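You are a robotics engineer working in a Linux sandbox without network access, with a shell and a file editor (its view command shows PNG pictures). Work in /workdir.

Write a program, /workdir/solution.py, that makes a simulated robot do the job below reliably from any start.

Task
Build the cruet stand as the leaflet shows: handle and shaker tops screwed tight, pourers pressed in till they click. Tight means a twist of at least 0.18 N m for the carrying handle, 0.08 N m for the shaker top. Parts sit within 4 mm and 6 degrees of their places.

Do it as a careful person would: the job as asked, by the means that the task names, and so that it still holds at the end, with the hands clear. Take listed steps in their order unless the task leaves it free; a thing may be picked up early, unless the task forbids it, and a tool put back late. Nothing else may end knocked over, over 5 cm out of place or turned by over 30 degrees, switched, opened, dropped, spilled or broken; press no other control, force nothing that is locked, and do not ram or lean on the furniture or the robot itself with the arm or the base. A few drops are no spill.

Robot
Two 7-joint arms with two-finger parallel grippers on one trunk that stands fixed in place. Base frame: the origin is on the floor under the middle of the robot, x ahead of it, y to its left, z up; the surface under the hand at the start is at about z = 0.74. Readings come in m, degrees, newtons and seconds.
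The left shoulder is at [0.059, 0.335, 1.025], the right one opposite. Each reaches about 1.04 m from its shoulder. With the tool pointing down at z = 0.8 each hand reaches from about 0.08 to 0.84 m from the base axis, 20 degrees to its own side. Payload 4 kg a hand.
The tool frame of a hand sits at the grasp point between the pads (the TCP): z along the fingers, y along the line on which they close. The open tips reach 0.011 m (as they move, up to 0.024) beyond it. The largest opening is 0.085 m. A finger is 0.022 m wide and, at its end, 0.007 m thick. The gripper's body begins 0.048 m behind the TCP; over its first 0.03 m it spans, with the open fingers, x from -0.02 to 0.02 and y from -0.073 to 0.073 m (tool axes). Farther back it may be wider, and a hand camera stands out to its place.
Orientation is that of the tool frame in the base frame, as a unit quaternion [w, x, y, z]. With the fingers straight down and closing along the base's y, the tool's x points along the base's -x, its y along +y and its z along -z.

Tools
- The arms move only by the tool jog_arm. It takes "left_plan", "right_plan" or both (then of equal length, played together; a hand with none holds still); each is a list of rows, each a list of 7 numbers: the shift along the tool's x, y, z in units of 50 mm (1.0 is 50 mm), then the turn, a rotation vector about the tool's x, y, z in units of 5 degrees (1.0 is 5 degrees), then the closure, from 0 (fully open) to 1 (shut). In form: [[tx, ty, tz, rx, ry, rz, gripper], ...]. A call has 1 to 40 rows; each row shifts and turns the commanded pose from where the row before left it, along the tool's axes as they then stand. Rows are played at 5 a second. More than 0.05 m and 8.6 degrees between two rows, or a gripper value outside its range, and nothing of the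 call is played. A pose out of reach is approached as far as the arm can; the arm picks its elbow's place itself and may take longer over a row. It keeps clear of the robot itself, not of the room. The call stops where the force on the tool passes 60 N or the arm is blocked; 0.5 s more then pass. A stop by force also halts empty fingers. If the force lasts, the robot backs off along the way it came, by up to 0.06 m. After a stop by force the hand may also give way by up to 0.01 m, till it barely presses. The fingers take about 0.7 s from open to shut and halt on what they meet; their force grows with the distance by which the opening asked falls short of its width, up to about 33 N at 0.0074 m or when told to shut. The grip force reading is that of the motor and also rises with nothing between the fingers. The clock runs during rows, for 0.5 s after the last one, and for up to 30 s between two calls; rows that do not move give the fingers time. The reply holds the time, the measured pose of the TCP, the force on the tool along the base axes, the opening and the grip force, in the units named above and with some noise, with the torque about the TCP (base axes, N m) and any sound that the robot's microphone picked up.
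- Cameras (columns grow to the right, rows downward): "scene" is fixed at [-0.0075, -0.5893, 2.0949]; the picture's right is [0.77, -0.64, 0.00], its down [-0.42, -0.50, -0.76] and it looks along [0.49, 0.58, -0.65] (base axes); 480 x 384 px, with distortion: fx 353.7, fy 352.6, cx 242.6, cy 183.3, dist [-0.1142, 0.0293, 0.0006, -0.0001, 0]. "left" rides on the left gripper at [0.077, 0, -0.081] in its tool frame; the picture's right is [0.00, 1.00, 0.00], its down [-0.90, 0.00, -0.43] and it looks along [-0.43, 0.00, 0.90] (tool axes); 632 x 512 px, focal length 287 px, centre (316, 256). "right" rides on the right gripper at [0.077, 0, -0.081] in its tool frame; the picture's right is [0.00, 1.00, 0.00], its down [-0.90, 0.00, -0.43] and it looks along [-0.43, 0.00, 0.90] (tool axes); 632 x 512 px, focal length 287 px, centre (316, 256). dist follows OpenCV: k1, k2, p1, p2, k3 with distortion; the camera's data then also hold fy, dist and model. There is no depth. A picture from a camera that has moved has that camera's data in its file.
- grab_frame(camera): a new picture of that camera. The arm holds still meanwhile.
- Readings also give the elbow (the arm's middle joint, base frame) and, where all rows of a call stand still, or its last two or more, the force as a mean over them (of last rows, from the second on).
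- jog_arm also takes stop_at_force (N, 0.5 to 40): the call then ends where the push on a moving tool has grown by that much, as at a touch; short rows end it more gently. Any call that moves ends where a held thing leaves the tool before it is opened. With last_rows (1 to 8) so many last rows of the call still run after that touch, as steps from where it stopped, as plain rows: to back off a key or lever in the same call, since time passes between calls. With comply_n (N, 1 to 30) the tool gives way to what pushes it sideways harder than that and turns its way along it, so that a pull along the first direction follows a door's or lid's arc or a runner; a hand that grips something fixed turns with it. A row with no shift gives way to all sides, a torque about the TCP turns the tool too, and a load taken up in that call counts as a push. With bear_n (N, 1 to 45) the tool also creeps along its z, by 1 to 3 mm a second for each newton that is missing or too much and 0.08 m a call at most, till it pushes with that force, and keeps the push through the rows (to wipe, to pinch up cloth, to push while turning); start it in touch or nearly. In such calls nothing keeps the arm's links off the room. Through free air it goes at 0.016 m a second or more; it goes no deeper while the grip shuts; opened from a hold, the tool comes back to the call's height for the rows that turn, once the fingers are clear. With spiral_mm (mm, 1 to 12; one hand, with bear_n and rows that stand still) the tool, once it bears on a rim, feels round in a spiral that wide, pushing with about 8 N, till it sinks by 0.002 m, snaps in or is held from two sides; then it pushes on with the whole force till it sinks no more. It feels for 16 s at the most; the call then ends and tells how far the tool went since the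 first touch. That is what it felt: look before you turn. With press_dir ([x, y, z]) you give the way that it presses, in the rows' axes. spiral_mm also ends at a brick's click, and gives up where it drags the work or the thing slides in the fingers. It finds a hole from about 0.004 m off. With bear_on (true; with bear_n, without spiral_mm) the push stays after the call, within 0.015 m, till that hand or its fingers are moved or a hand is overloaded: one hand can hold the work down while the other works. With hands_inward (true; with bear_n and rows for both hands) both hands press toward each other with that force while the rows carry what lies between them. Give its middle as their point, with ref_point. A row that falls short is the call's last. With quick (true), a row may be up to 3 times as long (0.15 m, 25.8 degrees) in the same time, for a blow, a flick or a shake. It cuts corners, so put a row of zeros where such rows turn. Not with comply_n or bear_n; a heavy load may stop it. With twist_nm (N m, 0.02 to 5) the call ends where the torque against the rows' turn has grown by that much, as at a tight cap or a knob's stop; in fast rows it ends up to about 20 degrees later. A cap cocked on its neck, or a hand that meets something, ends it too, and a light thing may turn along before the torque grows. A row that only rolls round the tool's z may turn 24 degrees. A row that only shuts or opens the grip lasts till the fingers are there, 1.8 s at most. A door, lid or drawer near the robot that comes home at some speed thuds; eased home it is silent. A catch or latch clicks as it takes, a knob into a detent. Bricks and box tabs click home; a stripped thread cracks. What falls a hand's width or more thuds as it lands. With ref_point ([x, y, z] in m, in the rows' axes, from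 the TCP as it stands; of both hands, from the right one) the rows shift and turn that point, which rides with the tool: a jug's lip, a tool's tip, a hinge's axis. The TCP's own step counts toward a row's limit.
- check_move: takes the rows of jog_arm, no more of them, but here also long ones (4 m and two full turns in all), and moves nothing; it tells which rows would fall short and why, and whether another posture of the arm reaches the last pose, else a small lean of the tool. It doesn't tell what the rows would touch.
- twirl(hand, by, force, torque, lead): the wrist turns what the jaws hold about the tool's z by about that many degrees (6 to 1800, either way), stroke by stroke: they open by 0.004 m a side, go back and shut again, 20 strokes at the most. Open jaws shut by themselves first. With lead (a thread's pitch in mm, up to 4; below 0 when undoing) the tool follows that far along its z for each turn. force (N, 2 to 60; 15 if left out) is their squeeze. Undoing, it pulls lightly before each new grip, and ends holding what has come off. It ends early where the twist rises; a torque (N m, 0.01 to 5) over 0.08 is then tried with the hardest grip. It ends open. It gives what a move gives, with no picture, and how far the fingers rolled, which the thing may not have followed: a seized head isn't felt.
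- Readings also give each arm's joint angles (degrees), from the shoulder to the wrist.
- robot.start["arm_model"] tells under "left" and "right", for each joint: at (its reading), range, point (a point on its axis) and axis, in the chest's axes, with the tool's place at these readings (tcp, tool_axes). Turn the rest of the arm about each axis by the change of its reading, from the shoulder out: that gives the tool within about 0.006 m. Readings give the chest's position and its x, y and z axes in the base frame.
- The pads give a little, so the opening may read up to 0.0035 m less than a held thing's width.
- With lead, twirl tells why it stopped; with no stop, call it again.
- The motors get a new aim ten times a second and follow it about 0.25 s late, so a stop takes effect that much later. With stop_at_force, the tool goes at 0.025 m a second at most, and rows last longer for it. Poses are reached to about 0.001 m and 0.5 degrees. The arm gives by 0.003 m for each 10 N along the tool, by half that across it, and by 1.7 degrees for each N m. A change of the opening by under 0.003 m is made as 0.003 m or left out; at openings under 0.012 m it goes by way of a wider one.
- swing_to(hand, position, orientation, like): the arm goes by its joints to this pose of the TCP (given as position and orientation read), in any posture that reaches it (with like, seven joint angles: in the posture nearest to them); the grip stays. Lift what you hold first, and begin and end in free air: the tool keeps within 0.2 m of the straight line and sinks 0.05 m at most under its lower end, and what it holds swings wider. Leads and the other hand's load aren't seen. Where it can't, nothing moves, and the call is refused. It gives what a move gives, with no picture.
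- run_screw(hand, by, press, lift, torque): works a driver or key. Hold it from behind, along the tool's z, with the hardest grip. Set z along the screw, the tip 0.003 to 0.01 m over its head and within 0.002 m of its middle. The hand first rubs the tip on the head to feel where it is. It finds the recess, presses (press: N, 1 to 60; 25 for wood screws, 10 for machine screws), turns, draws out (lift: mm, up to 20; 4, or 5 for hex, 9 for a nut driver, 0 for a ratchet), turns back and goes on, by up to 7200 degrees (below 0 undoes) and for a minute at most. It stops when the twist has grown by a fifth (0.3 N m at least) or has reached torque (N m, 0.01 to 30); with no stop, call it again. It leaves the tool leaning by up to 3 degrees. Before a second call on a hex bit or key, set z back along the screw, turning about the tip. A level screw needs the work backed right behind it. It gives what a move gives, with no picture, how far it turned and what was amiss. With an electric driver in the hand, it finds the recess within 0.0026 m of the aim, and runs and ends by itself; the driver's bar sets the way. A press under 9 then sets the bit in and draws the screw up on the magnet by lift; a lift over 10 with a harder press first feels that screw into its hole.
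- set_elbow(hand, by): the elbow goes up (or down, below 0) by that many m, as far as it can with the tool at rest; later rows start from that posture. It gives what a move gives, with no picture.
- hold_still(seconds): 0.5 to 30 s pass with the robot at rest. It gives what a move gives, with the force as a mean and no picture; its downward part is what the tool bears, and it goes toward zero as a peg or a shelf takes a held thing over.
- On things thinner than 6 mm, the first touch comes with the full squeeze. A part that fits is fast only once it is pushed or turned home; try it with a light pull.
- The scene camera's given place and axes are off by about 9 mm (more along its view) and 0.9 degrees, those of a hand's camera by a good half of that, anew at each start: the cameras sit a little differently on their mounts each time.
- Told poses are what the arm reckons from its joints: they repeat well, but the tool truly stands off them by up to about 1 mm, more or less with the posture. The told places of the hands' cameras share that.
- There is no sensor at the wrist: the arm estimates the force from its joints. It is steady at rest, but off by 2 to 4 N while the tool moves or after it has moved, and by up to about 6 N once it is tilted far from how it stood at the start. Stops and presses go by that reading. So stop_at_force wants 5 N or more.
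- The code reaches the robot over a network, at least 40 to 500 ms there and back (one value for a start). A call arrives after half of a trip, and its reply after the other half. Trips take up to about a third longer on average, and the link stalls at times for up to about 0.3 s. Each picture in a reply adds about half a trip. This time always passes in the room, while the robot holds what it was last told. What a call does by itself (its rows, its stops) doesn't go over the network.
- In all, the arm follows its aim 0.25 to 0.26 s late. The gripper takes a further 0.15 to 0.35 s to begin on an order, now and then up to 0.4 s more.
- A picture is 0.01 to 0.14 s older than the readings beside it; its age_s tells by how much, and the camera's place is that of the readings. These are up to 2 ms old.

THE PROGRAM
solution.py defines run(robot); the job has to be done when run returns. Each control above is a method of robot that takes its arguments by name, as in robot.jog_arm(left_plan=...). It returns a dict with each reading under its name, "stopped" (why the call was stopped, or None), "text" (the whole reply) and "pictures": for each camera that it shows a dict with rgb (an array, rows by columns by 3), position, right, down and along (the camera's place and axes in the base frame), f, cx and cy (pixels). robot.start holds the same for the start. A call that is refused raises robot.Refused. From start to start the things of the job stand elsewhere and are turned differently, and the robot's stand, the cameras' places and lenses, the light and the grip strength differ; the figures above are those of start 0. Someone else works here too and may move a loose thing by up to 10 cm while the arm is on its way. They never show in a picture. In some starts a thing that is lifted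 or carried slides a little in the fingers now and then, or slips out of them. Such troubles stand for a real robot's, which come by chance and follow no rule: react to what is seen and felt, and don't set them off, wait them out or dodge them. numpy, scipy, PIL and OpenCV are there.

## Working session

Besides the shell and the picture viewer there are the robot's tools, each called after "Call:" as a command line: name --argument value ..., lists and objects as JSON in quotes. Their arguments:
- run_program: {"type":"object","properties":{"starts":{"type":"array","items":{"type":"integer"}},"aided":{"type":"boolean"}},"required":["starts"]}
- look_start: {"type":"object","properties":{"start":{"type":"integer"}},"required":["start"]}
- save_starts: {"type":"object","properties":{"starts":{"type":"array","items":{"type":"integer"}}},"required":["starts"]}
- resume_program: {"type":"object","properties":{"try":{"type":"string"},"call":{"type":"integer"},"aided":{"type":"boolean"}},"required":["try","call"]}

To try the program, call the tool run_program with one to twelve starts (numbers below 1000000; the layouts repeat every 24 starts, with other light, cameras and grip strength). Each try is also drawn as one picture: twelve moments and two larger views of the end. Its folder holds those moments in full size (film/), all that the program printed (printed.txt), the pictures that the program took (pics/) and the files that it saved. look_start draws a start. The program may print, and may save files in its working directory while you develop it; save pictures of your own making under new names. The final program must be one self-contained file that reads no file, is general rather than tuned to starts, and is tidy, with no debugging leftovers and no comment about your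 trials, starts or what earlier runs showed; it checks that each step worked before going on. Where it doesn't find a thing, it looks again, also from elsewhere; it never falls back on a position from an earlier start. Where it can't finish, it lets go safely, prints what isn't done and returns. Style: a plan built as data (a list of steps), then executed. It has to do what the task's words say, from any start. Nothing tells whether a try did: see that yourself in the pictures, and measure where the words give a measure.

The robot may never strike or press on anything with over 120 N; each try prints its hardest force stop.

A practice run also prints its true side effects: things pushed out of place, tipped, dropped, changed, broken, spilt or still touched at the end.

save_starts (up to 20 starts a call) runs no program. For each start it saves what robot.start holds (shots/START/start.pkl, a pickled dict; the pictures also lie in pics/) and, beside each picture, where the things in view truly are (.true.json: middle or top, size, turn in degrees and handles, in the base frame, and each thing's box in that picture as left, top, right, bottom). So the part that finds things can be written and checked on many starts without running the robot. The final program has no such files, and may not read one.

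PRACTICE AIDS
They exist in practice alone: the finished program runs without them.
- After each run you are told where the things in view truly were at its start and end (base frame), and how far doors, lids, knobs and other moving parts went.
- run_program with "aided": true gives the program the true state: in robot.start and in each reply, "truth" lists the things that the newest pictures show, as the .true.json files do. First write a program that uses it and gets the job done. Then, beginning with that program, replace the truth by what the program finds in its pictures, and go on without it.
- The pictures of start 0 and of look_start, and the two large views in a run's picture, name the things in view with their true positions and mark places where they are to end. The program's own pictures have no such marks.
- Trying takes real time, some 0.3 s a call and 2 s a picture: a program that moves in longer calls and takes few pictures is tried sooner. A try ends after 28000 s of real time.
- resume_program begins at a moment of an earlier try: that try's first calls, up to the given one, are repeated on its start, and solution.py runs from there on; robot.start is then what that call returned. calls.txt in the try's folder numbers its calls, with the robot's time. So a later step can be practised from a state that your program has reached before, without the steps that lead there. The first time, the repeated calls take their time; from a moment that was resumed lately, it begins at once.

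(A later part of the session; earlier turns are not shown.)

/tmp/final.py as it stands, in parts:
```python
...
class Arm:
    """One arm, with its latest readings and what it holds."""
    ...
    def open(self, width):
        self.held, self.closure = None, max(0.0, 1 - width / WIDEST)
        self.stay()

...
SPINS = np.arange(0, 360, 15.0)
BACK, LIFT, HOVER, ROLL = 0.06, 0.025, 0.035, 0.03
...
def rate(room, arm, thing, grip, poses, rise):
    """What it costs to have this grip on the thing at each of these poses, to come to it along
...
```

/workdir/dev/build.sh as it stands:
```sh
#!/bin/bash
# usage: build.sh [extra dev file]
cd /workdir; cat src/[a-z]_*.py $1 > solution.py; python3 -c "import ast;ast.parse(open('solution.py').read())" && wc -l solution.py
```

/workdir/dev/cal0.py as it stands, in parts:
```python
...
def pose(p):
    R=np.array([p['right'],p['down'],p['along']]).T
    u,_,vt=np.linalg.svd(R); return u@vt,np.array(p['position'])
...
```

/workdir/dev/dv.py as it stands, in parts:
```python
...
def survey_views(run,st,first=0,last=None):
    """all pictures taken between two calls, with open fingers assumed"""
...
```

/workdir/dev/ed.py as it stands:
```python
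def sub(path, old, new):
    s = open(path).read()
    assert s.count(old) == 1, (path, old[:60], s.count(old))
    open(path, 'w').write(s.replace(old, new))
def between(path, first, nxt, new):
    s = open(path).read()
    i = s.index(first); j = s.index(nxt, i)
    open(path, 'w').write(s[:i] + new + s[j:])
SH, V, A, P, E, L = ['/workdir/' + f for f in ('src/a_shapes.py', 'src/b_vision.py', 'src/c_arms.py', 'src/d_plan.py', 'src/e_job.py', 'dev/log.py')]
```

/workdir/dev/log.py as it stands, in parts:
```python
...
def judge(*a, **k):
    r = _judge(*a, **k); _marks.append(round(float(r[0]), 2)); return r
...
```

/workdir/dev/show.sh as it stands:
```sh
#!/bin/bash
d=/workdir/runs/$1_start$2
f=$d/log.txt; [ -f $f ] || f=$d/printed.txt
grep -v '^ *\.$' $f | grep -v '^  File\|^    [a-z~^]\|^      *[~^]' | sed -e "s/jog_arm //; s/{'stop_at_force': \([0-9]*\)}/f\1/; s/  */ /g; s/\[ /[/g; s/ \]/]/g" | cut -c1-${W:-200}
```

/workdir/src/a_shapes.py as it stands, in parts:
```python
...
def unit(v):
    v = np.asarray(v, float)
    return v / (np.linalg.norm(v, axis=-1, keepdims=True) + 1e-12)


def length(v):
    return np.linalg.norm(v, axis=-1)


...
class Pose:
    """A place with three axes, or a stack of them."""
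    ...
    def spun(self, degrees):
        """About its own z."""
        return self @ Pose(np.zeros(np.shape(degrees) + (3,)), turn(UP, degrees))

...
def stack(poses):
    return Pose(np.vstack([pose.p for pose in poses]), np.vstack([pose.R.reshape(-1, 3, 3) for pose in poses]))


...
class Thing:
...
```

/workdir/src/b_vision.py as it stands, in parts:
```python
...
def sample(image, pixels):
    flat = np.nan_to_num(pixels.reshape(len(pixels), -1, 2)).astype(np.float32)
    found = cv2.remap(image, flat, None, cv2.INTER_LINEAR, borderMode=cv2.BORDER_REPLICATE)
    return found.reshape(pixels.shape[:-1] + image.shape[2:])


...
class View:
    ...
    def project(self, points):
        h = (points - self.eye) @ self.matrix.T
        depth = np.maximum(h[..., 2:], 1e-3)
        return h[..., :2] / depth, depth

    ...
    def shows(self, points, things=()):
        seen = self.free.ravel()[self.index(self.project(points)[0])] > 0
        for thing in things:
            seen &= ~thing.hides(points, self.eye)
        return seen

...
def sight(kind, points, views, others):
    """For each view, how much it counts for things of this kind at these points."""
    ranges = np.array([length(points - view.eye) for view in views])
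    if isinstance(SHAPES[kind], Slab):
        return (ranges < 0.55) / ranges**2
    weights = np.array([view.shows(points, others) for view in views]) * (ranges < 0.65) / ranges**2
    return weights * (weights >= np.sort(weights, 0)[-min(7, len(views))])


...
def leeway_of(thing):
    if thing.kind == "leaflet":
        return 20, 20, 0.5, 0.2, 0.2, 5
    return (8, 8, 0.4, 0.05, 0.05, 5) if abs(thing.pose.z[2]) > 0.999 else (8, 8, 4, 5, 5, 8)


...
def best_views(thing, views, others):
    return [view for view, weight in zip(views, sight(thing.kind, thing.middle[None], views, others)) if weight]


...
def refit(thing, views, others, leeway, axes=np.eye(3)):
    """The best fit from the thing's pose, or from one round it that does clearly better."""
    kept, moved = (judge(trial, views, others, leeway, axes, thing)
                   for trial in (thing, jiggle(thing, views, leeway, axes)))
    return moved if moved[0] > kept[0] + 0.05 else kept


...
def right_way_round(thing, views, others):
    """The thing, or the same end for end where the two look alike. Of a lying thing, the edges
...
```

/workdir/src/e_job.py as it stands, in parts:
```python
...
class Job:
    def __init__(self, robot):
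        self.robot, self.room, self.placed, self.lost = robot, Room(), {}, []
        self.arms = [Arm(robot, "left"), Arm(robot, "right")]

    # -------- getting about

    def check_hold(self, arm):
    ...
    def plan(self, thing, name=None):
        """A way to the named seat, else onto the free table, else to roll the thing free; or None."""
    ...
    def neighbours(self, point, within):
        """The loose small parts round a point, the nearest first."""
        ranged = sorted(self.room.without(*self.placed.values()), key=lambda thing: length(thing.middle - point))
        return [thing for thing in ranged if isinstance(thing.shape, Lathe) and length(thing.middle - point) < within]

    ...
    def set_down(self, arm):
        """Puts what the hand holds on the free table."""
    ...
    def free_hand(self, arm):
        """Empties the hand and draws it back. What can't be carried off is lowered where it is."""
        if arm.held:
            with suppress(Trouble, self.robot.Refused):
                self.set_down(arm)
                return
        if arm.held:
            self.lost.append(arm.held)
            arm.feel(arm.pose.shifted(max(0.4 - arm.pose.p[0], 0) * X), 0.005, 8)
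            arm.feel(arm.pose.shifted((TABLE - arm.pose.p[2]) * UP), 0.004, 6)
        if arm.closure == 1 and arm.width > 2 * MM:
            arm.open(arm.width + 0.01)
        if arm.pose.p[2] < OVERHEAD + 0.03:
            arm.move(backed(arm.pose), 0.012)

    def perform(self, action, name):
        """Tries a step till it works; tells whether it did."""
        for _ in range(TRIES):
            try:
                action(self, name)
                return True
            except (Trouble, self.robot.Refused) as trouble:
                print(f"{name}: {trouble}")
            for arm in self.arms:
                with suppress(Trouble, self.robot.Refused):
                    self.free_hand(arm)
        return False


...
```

View /workdir/runs/032_start100/film.png

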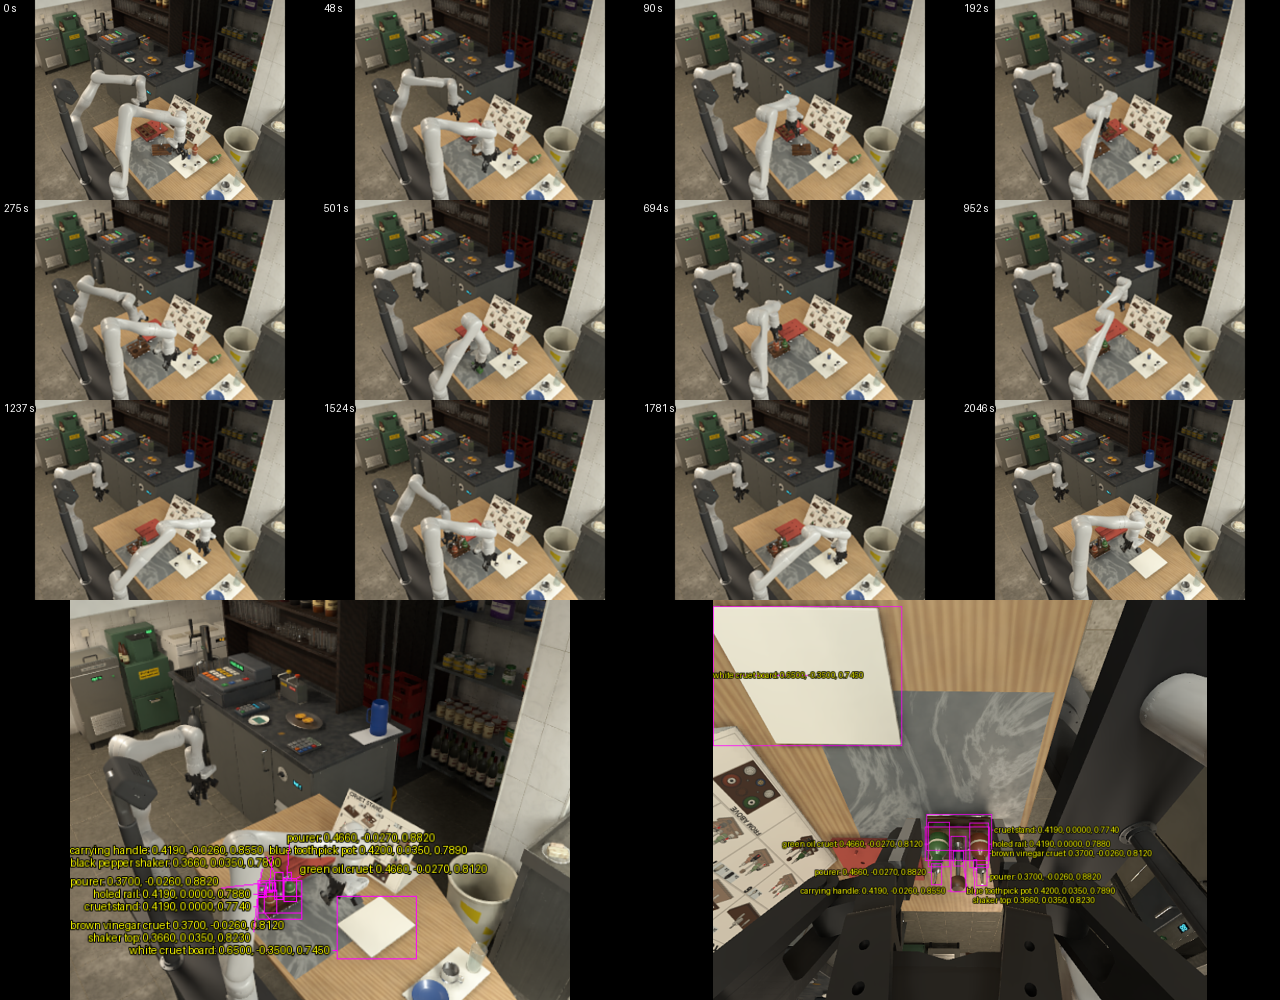

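```bash
cd /workdir; for s in 115 98 100 103 97 101 102 104; do echo "== $s"; W=150 dev/show.sh 032 $s | grep -E "TROUBLE|SEARCH|found|REFUSED|OBSTACLE|JOINTS|False|thud|crack|height|twirl|END" | cut -c1-170 | awk '/height/{h=h" "$NF; next} {print} END{print "heights:" h}'; done
```

```text
== 115
 529 #207 twirl l {'by': 900, 'force': 30, 'torque': 0.26, 'lead': 1.25} [419.9 -26.1 921.5] F [-1.5 0.4 -1.] Tz 0.07 w 44.7 {'fingers rolled': 800.0,
 597 #208 twirl l {'by': 900, 'force': 30, 'torque': 0.26, 'lead': 1.25} [420.5 -27.1 921.2] F [-0.7 0.7 -1.6] Tz 0.09 w 44.7 the twist at the wrist r
1810 #868 END cpu 70
heights: 0.3 4.7 -0.1 -0.3 4.9 -0.1 -0.1
== 98
 410 #187 twirl r {'by': 900, 'force': 30, 'torque': 0.26, 'lead': 1.25} [420.2 -26.6 919.7] F [-0.9 -2.4 4.] Tz 0.03 w 44.4 {'fingers rolled': 900.0,
 465 #188 twirl r {'by': 900, 'force': 30, 'torque': 0.26, 'lead': 1.25} [420.2 -27.6 918.2] F [-0.8 -1.8 1.2] Tz 0.0 w 44.4 the twist at the wrist ro
1485 #833 END cpu 69
heights: 0.2 5.7 0.6 0.7 5.4 0.7 0.5
== 100
 357 #159 twirl l {'by': 900, 'force': 30, 'torque': 0.26, 'lead': 1.25} [419.7 -26.8 921.] F [1.1 0.8 1.8] Tz -0.03 w 44.4 {'fingers rolled': 800.0, 
 426 #160 twirl l {'by': 900, 'force': 30, 'torque': 0.26, 'lead': 1.25} [419.4 -26.5 918.8] F [1.5 1.9 2.4] Tz -0.11 w 44.8 the twist at the wrist ro
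 528 #223 JOINTS [33. 36. 0. 108. 30. 57. 36.] [34. 36. 0. 108. 29. 57. 35.] [420.7 -249.6 843.] [0.1 91.1]
 530 #224 TROUBLE it slipped from the fingers
 531 #225 SEARCH oil cruet [420.8 -241.5 838.]
 560 #240 found [409.5 -264.2 761.1] [0.1 1. -0.]
1127 #589 TROUBLE it slipped from the fingers
1129 #590 SEARCH salt shaker [631.8 -438. 900.6]
1156 #606 missing top False [0.76] 
1156 #606 missing pot False [1.45] 
1156 #606 found [679.9 -390.4 765.] [0.1 1. 0.]
1156 #606 SEARCH top [600. -359.2 757.3]
1194 #622 missing salt shaker False [1.24] 
1194 #622 missing pot False [1.23] 
1194 #622 missing top False [0.69] 
1194 #622 found [561.5 -311.4 757.5] [0. 0. 1.]
1264 #670 confirm salt shaker [668, 670] False [0.25, 0.39, 0.23, 0.24] moved [0. 0. 0.] 
1264 #670 SEARCH salt shaker [661.8 -390. 765.1]
1299 #686 missing top False [1.07] 
1299 #686 missing pot False [1.35] 
1299 #686 missing top False [1.16] 
1299 #686 found [677.1 -391.2 765.8] [0.1 1. 0.]
2046 #1212 END cpu 93
heights: 0.3 4.7 -0.3 0.1 4.7 -0.2 -0.3
== 103
 386 #160 twirl l {'by': 900, 'force': 30, 'torque': 0.26, 'lead': 1.25} [380.7 -75.5 921.9] F [-0.1 -0.8 1.7] Tz 0.14 w 44.8 {'fingers rolled': 810.0
 455 #161 twirl l {'by': 900, 'force': 30, 'torque': 0.26, 'lead': 1.25} [380.7 -75.7 920.6] F [0.8 -0.6 0.9] Tz -0.01 w 44.8 the twist at the wrist r
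 860 #395 confirm salt shaker [393, 395] False [0.71, 0.71, 0.72, 0.72, -0.4] moved [0. 0. 0.] 
 860 #395 SEARCH salt shaker [693.7 -202. 754.8]
 912 #417 found [629.6 -156. 755.9] [-0.4 0.9 0.]
1697 #904 END cpu 73
heights: 0.2 4.7 0.0 -0.2 4.6 -0.1 -0.3
== 97
 493 #223 twirl r {'by': 900, 'force': 30, 'torque': 0.26, 'lead': 1.25} [379.3 -75.7 919.4] F [-0.2 1.5 -1.6] Tz -0.18 w 44.4 {'fingers rolled': 900.
 550 #224 twirl r {'by': 900, 'force': 30, 'torque': 0.26, 'lead': 1.25} [376.9 -76. 917.4] F [0.8 1.1 -0.2] Tz -0.09 w 44.4 the twist at the wrist ro
 552 #226 JOINTS [71. 22. 46. 103. -19. 62. -96.] [38. 19. 0. 102. -1. 59. -115.] [378.4 -76.8 955.] [0. 0.]
 558 #230 JOINTS [71. 22. 45. 103. -19. 62. -96.] [38. 19. 0. 102. -1. 59. -115.] [378.5 -76.4 954.9] [0. 0.]
 560 #231 JOINTS [72. 18. 46. 96. -15. 72. -100.] [38. 15. 0. 95. -1. 69. -116.] [379.5 -77.1 1015.] [0. 0.2]
1973 #1071 END cpu 76
heights: 0.3 5.5 0.7 0.4 5.3 0.7 0.4
== 101
 538 #241 twirl l {'by': 900, 'force': 30, 'torque': 0.26, 'lead': 1.25} [422.6 -26.9 922.] F [0.2 -0.7 0.4] Tz 0.29 w 44.8 {'fingers rolled': 800.0, 
 606 #242 twirl l {'by': 900, 'force': 30, 'torque': 0.26, 'lead': 1.25} [421.3 -26.2 920.8] F [0.6 -1.5 -1.9] Tz 0.26 w 44.8 the twist at the wrist r
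 846 #373 JOINTS [15. 35. -1. 104. 1. 42. 48.] [17. 35. 0. 103. 0. 41. 48.] [492. 206.8 826.5] [0.1 25.4]
 848 #374 TROUBLE it slipped from the fingers
 850 #375 SEARCH pourer [495.1 199.7 806.4]
 881 #390 found [409.2 125.7 751.8] [-1. -0.1 0.1]
 947 #430 JOINTS [32. 40. 2. 110. 29. 49. -4.] [31. 40. 0. 109. 30. 50. -6.] [426.1 255. 801.4] [0.1 162.6]
 948 #431 TROUBLE it slipped from the fingers
 950 #432 SEARCH pourer [430. 258.6 784.4]
 979 #448 found [468.3 208.1 750.8] [0.6 -0.8 0.]
1259 #591 JOINTS [12. 28. -2. 118. 2. 34. 74.] [14. 29. 0. 117. 0. 34. 75.] [424.9 -244.6 826.2] [0. 0.9]
1261 #592 TROUBLE it slipped from the fingers
1263 #593 SEARCH pourer [425.2 -237.6 805.9]
1297 #608 found [320.9 -143.7 750.1] [0.7 0.7 -0.]
2158 #1137 END cpu 91
heights: 0.1 3.8 -0.8 -1.0 4.0 -0.7 -0.9
== 102
 440 #204 twirl l {'by': 900, 'force': 30, 'torque': 0.26, 'lead': 1.25} [421.1 -26.3 921.5] F [0.2 1.4 -0.8] Tz 0.02 w 44.7 {'fingers rolled': 800.0,
 507 #205 twirl l {'by': 900, 'force': 30, 'torque': 0.26, 'lead': 1.25} [421.3 -27.2 920.5] F [-0.2 0.3 -0.] Tz -0.04 w 44.4 the twist at the wrist r
 913 #432 JOINTS [16. 73. -37. 70. -34. 48. 116.] [33. 67. 0. 69. -70. 67. 131.] [429.5 224.9 804.6] [0. 0.3]
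 915 #434 JOINTS [15. 76. -37. 69. -34. 47. 118.] [33. 70. 0. 69. -71. 66. 134.] [429. 224.9 776.2] [0. 0.2]
 923 #440 JOINTS [10. 74. -37. 70. -32. 52. 118.] [28. 67. 0. 70. -67. 70. 134.] [454.9 178.2 800.1] [0. 0.1]
 926 #441 JOINTS [11. 52. -38. 64. -33. 68. 97.] [28. 47. 0. 64. -61. 82. 109.] [454.9 178.7 1049.1] [0. 0.1]
1653 #934 END cpu 75
heights: -0.1 5.3 0.3 0.3 5.2 0.3 0.3
== 104
 458 #212 twirl l {'by': 900, 'force': 30, 'torque': 0.26, 'lead': 1.25} [420.8 -25.5 922.4] F [-0.6 -1.6 -1.] Tz 0.11 w 44.9 {'fingers rolled': 800.0
 526 #213 twirl l {'by': 900, 'force': 30, 'torque': 0.26, 'lead': 1.25} [420.8 -25.3 920.1] F [-0.1 -2. -1.6] Tz -0.04 w 44.9 the twist at the wrist 
 974 #483 confirm salt shaker [479, 483] False [0.76, 0.76, 0.69, 0.69, -0.21] moved [0. 0. 0.] 
 974 #483 SEARCH salt shaker [420. -240.6 757.]
1005 #498 missing pepper shaker False [1.22] 
1005 #498 found [377.7 -288.7 756.3] [0. 1. -0.]
1718 #972 END cpu 76
heights: -0.0 4.8 -0.2 -0.4 5.0 -0.2 -0.2
```

```bash
cd /workdir; cat > dev/lastpics.py <<'EOF'
import sys,glob,json,cv2,numpy as np
run=sys.argv[1]; tiles=[]
for st in sys.argv[2:]:
    d=f'/workdir/runs/{run}_start{st}'
    fs=sorted([f for f in glob.glob(d+'/pics/*.png') if '/000_' not in f],key=lambda f:int(f.split('/')[-1].split('_')[0]))
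    im=cv2.imread(fs[-1]); cv2.putText(im,st,(8,24),0,.8,(0,255,255),2); tiles.append(im)
while len(tiles)%2: tiles.append(0*tiles[0])
cv2.imwrite('/workdir/v/a.png',np.vstack([np.hstack(tiles[i:i+2]) for i in range(0,len(tiles),2)]))
EOF
python3 dev/lastpics.py 032 100 101 97 115; ls runs/032_start100/ runs/032_start100/film | head -30; sed -n 1,6p runs/032_start100/calls.txt; tail -4 runs/032_start100/calls.txt | cut -c1-200
```

```text
runs/032_start100/:
calls.txt
dump.pkl
film
film.png
log.txt
pics
printed.txt
solution.py

runs/032_start100/film:
00_0s.png
01_48s.png
02_90s.png
03_192s.png
04_275s.png
05_501s.png
06_694s.png
07_952s.png
08_1237s.png
09_1524s.png
10_1781s.png
11_2046s.png
1 4.4 s swing_to
2 9.1 s swing_to
3 13.9 s swing_to
4 18.4 s swing_to
5 20.5 s swing_to
6 23.0 s swing_to
1209 2037.3 s grab_frame
1210 2038.8 s jog_arm
1211 2042.7 s swing_to
1212 2046.2 s swing_to
```

View /workdir/v/a.png

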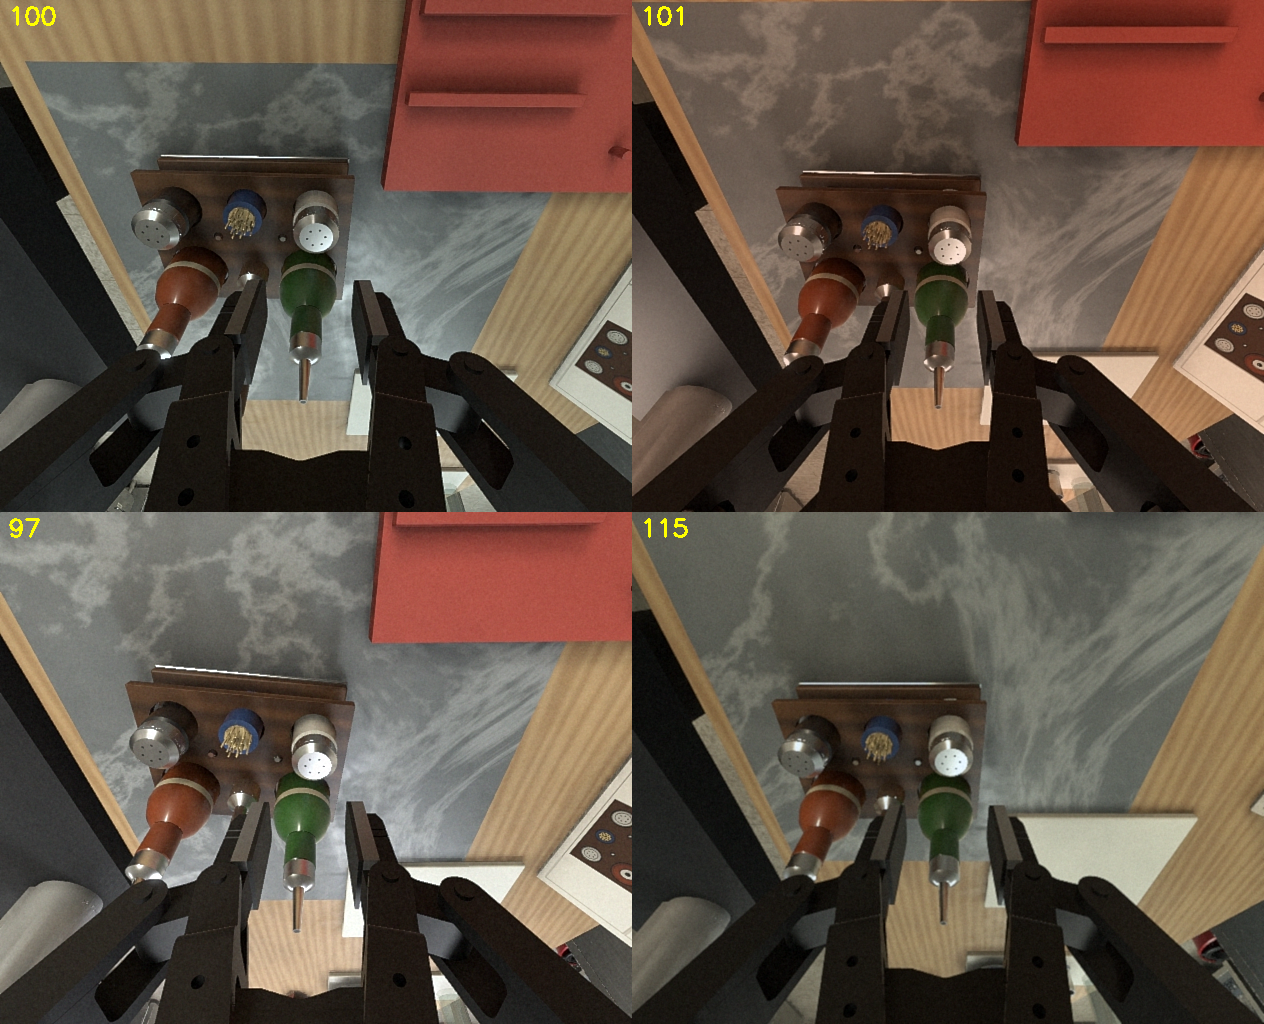

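```bash
cd /workdir/dev; cat > s16.py <<'EOF'
from dv import *
tiles=[]
for st in (115,98,100,103,97,101,102,104):
    views,things=survey_views('032',st)
    lf=[t for t in things if t.kind=='leaflet'][0]
    gx,gy=np.meshgrid(np.linspace(-.21,.21,630),np.linspace(.1525,-.1525,457))
    pts=lf.pose@np.c_[gx.ravel(),gy.ravel(),np.full(gx.size,.003)]
    best=np.zeros(len(pts)); out=np.zeros((len(pts),3),np.uint8)
    for v in views:
        px,dep=v.project(pts); ray=unit(v.eye-pts)
        w=v.shows(pts)*abs(ray@lf.pose.z)/length(v.eye-pts)**2
        w=w*(w>0).mean()**2
        c=sample(v.rgb,px.reshape(457,630,2)).reshape(-1,3)
        out[w>best]=c[w>best]; best=np.maximum(best,w)
    im=out.reshape(457,630,3)[...,::-1].copy(); cv2.putText(im,str(st),(8,440),0,.8,(0,0,255),2); tiles.append(im)
cv2.imwrite('/workdir/v/a.png',np.vstack([np.hstack(tiles[i:i+3]) for i in (0,3)]+[np.hstack(tiles[6:]+[0*tiles[0]])]))
EOF
python3 s16.py
```

```text
(no output)
```

View /workdir/v/a.png

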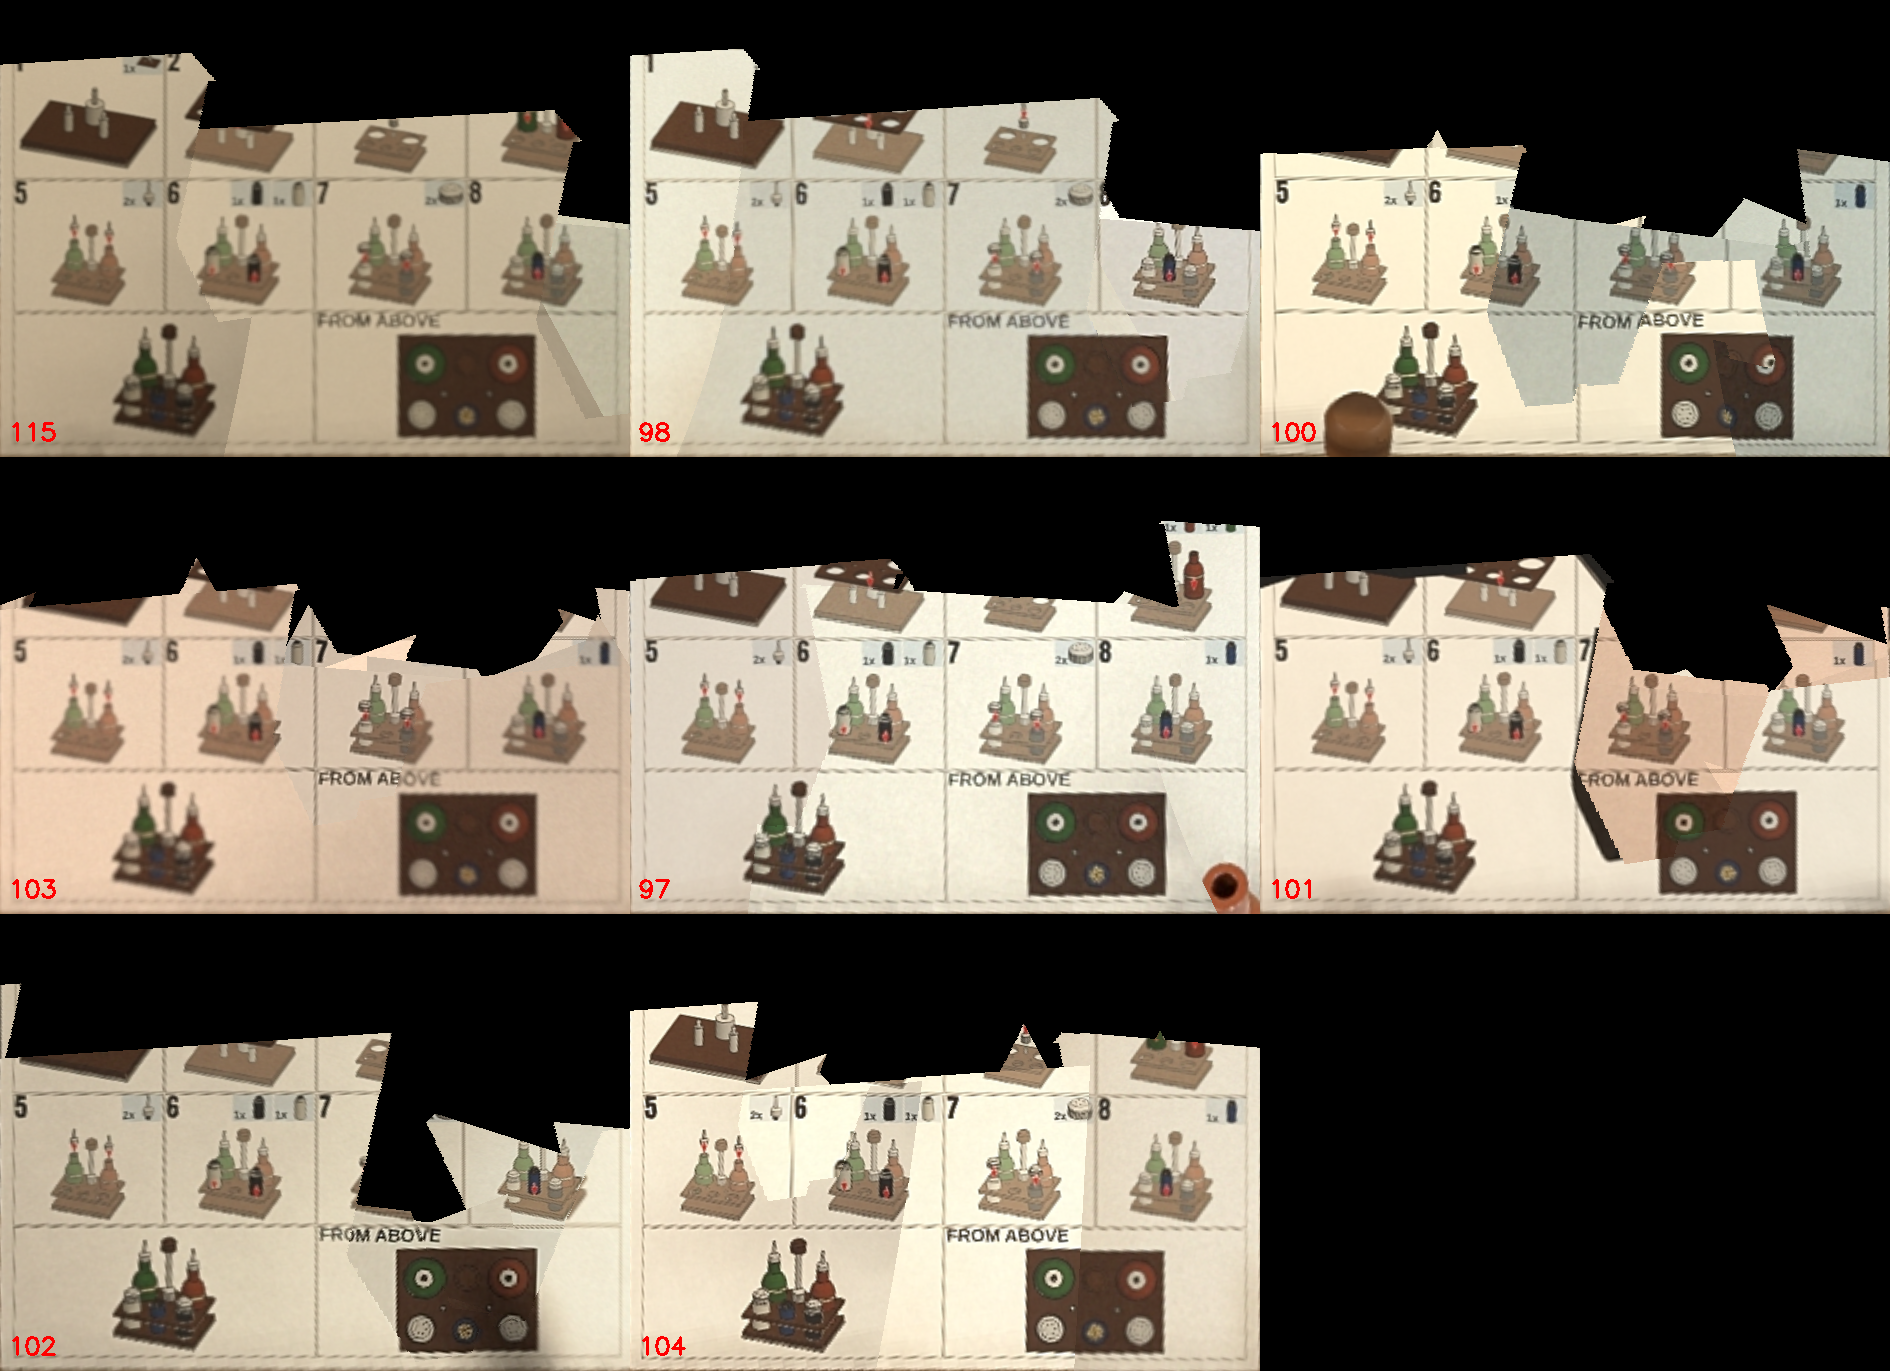

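```bash
cd /workdir; cat > dev/lint.py <<'EOF'
import ast,glob,re,collections
src=''.join(open(f).read() for f in sorted(glob.glob('/workdir/src/[a-z]_*.py')))
t=ast.parse(src)
used=collections.Counter([n.id for n in ast.walk(t) if isinstance(n,ast.Name) and isinstance(n.ctx,ast.Load)]+[n.attr for n in ast.walk(t) if isinstance(n,ast.Attribute) and isinstance(n.ctx,ast.Load)])
for n in ast.walk(t):
    names=[]
    if isinstance(n,(ast.FunctionDef,ast.ClassDef)): names=[n.name]
    if isinstance(n,(ast.Import,ast.ImportFrom)): names=[a.asname or a.name for a in n.names]
    if isinstance(n,ast.Name) and isinstance(n.ctx,ast.Store): names=[n.id]
    if isinstance(n,ast.Attribute) and isinstance(n.ctx,ast.Store): names=[n.attr]
    for x in names:
        if not used[x] and not x.startswith('_'): print('unused',x,n.lineno)
    if isinstance(n,ast.FunctionDef):
        loads={m.id for m in ast.walk(n) if isinstance(m,ast.Name) and isinstance(m.ctx,ast.Load)}
        st={m.id for m in ast.walk(n) if isinstance(m,ast.Name) and isinstance(m.ctx,ast.Store)}|{a.arg for a in n.args.args}
        for x in st-loads-{'self','_'}: print('unused local',n.name,x)
for i,l in enumerate(src.splitlines(),1):
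    if len(l)>120: print('long',i,len(l),l.strip()[:130])
print(len(re.findall(r'\n\n\n\n',src)),'triple blanks')
EOF
python3 dev/lint.py
```

```text
unused local faces eye
long 866 128 joints, poses = np.linspace(*ends, 3 + int(np.max(abs(ends[1] - ends[0]) / [2, 2, 2, 2, 3, 3, 6]))), Pose(self.shoulder)
long 1212 121 later = [min(rate(room, arm, thing, grip, pose.spun(SPINS[::12]), LIFT).min() for arm in arms) for pose in lying]
long 1429 126 if distance < 0.008 and degrees < 8 and rate(self.room, arm, thing, way.grip, stack([thing.pose]), LIFT) < np.inf:
long 1490 121 movable = [other for other in self.neighbours(thing.middle, 0.25)[:6] if other is not thing and self.plan(other)]
0 triple blanks
```

```bash
cd /workdir/dev && python3 - <<'EOF'
from ed import *
sub(V,"weights >= np.sort(weights, 0)[-min(7, len(views))])","weights >= np.sort(weights, 0)[-7:][:1])")
sub(A,'''        joints, poses = np.linspace(*ends, 3 + int(np.max(abs(ends[1] - ends[0]) / [2, 2, 2, 2, 3, 3, 6]))), Pose(self.shoulder)
''','''        count = 3 + int(np.max(abs(ends[1] - ends[0]) / [2, 2, 2, 2, 3, 3, 6]))
        joints, poses = np.linspace(*ends, count), Pose(self.shoulder)
''')
sub(P,'''        later = [min(rate(room, arm, thing, grip, pose.spun(SPINS[::12]), LIFT).min() for arm in arms) for pose in lying]''',
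'''        later = [min(rate(room, arm, thing, grip, pose.spun(SPINS[::12]), LIFT).min() for arm in arms)
                 for pose in lying]''')
sub(E,'''            if distance < 0.008 and degrees < 8 and rate(self.room, arm, thing, way.grip, stack([thing.pose]), LIFT) < np.inf:
''','''            cost = rate(self.room, arm, thing, way.grip, stack([thing.pose]), LIFT)[0]
            if distance < 0.008 and degrees < 8 and cost < np.inf:
''')
sub(E,'''        movable = [other for other in self.neighbours(thing.middle, 0.25)[:6] if other is not thing and self.plan(other)]''',
'''        movable = [other for other in self.neighbours(thing.middle, 0.25)[:6]
                   if other is not thing and self.plan(other)]''')
sub(E,'''        self.arms = [Arm(robot, "left"), Arm(robot, "right")]
''','''        self.arms = [Arm(robot, "left"), Arm(robot, "right")]
        # A refused call, or a fit that breaks down, fails a try at a step like any other trouble.
        self.troubles = Trouble, robot.Refused, ValueError, IndexError, cv2.error
''')
sub(E,'''            with suppress(Trouble, self.robot.Refused):
                self.set_down(arm)''','''            with suppress(*self.troubles):
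                self.set_down(arm)''')
sub(E,"except (Trouble, self.robot.Refused) as trouble:","except self.troubles as trouble:")
sub(E,'''                with suppress(Trouble, self.robot.Refused):
                    self.free_hand(arm)''','''                with suppress(*self.troubles):
                    self.free_hand(arm)''')
EOF
cd /workdir; python3 dev/lint.py; dev/build.sh dev/log.py; cd dev; python3 - <<'EOF'
from dv import *
t=Thing('top',Pose(np.array([.5,0,.74])))
print(best_views(t,[],[]), judge(t,[],[])[0], refit(t,[],[],leeway_of(t))[0], right_way_round(t,[],[]) is t)
t=Thing('rail',Pose(np.array([.5,0,.74])))
print(best_views(t,[],[]), refit(t,[],[],leeway_of(t))[0])
views,things=survey_views('032',100)
pts=np.array([x.middle for x in things]); 
for n in (1,3,16):
    w=sight('top',pts,views[:n],[]); print(w.shape,(w>0).sum(0))
EOF
```

```text
unused local faces eye
0 triple blanks
1921 solution.py
[] 0 0 True
[] 0
(1, 15) [1 0 0 1 1 0 0 0 0 0 1 0 1 0 1]
(3, 15) [3 0 0 3 2 0 0 0 1 0 3 0 2 0 3]
(16, 15) [7 7 2 7 7 2 5 7 7 5 7 7 7 6 7]
```

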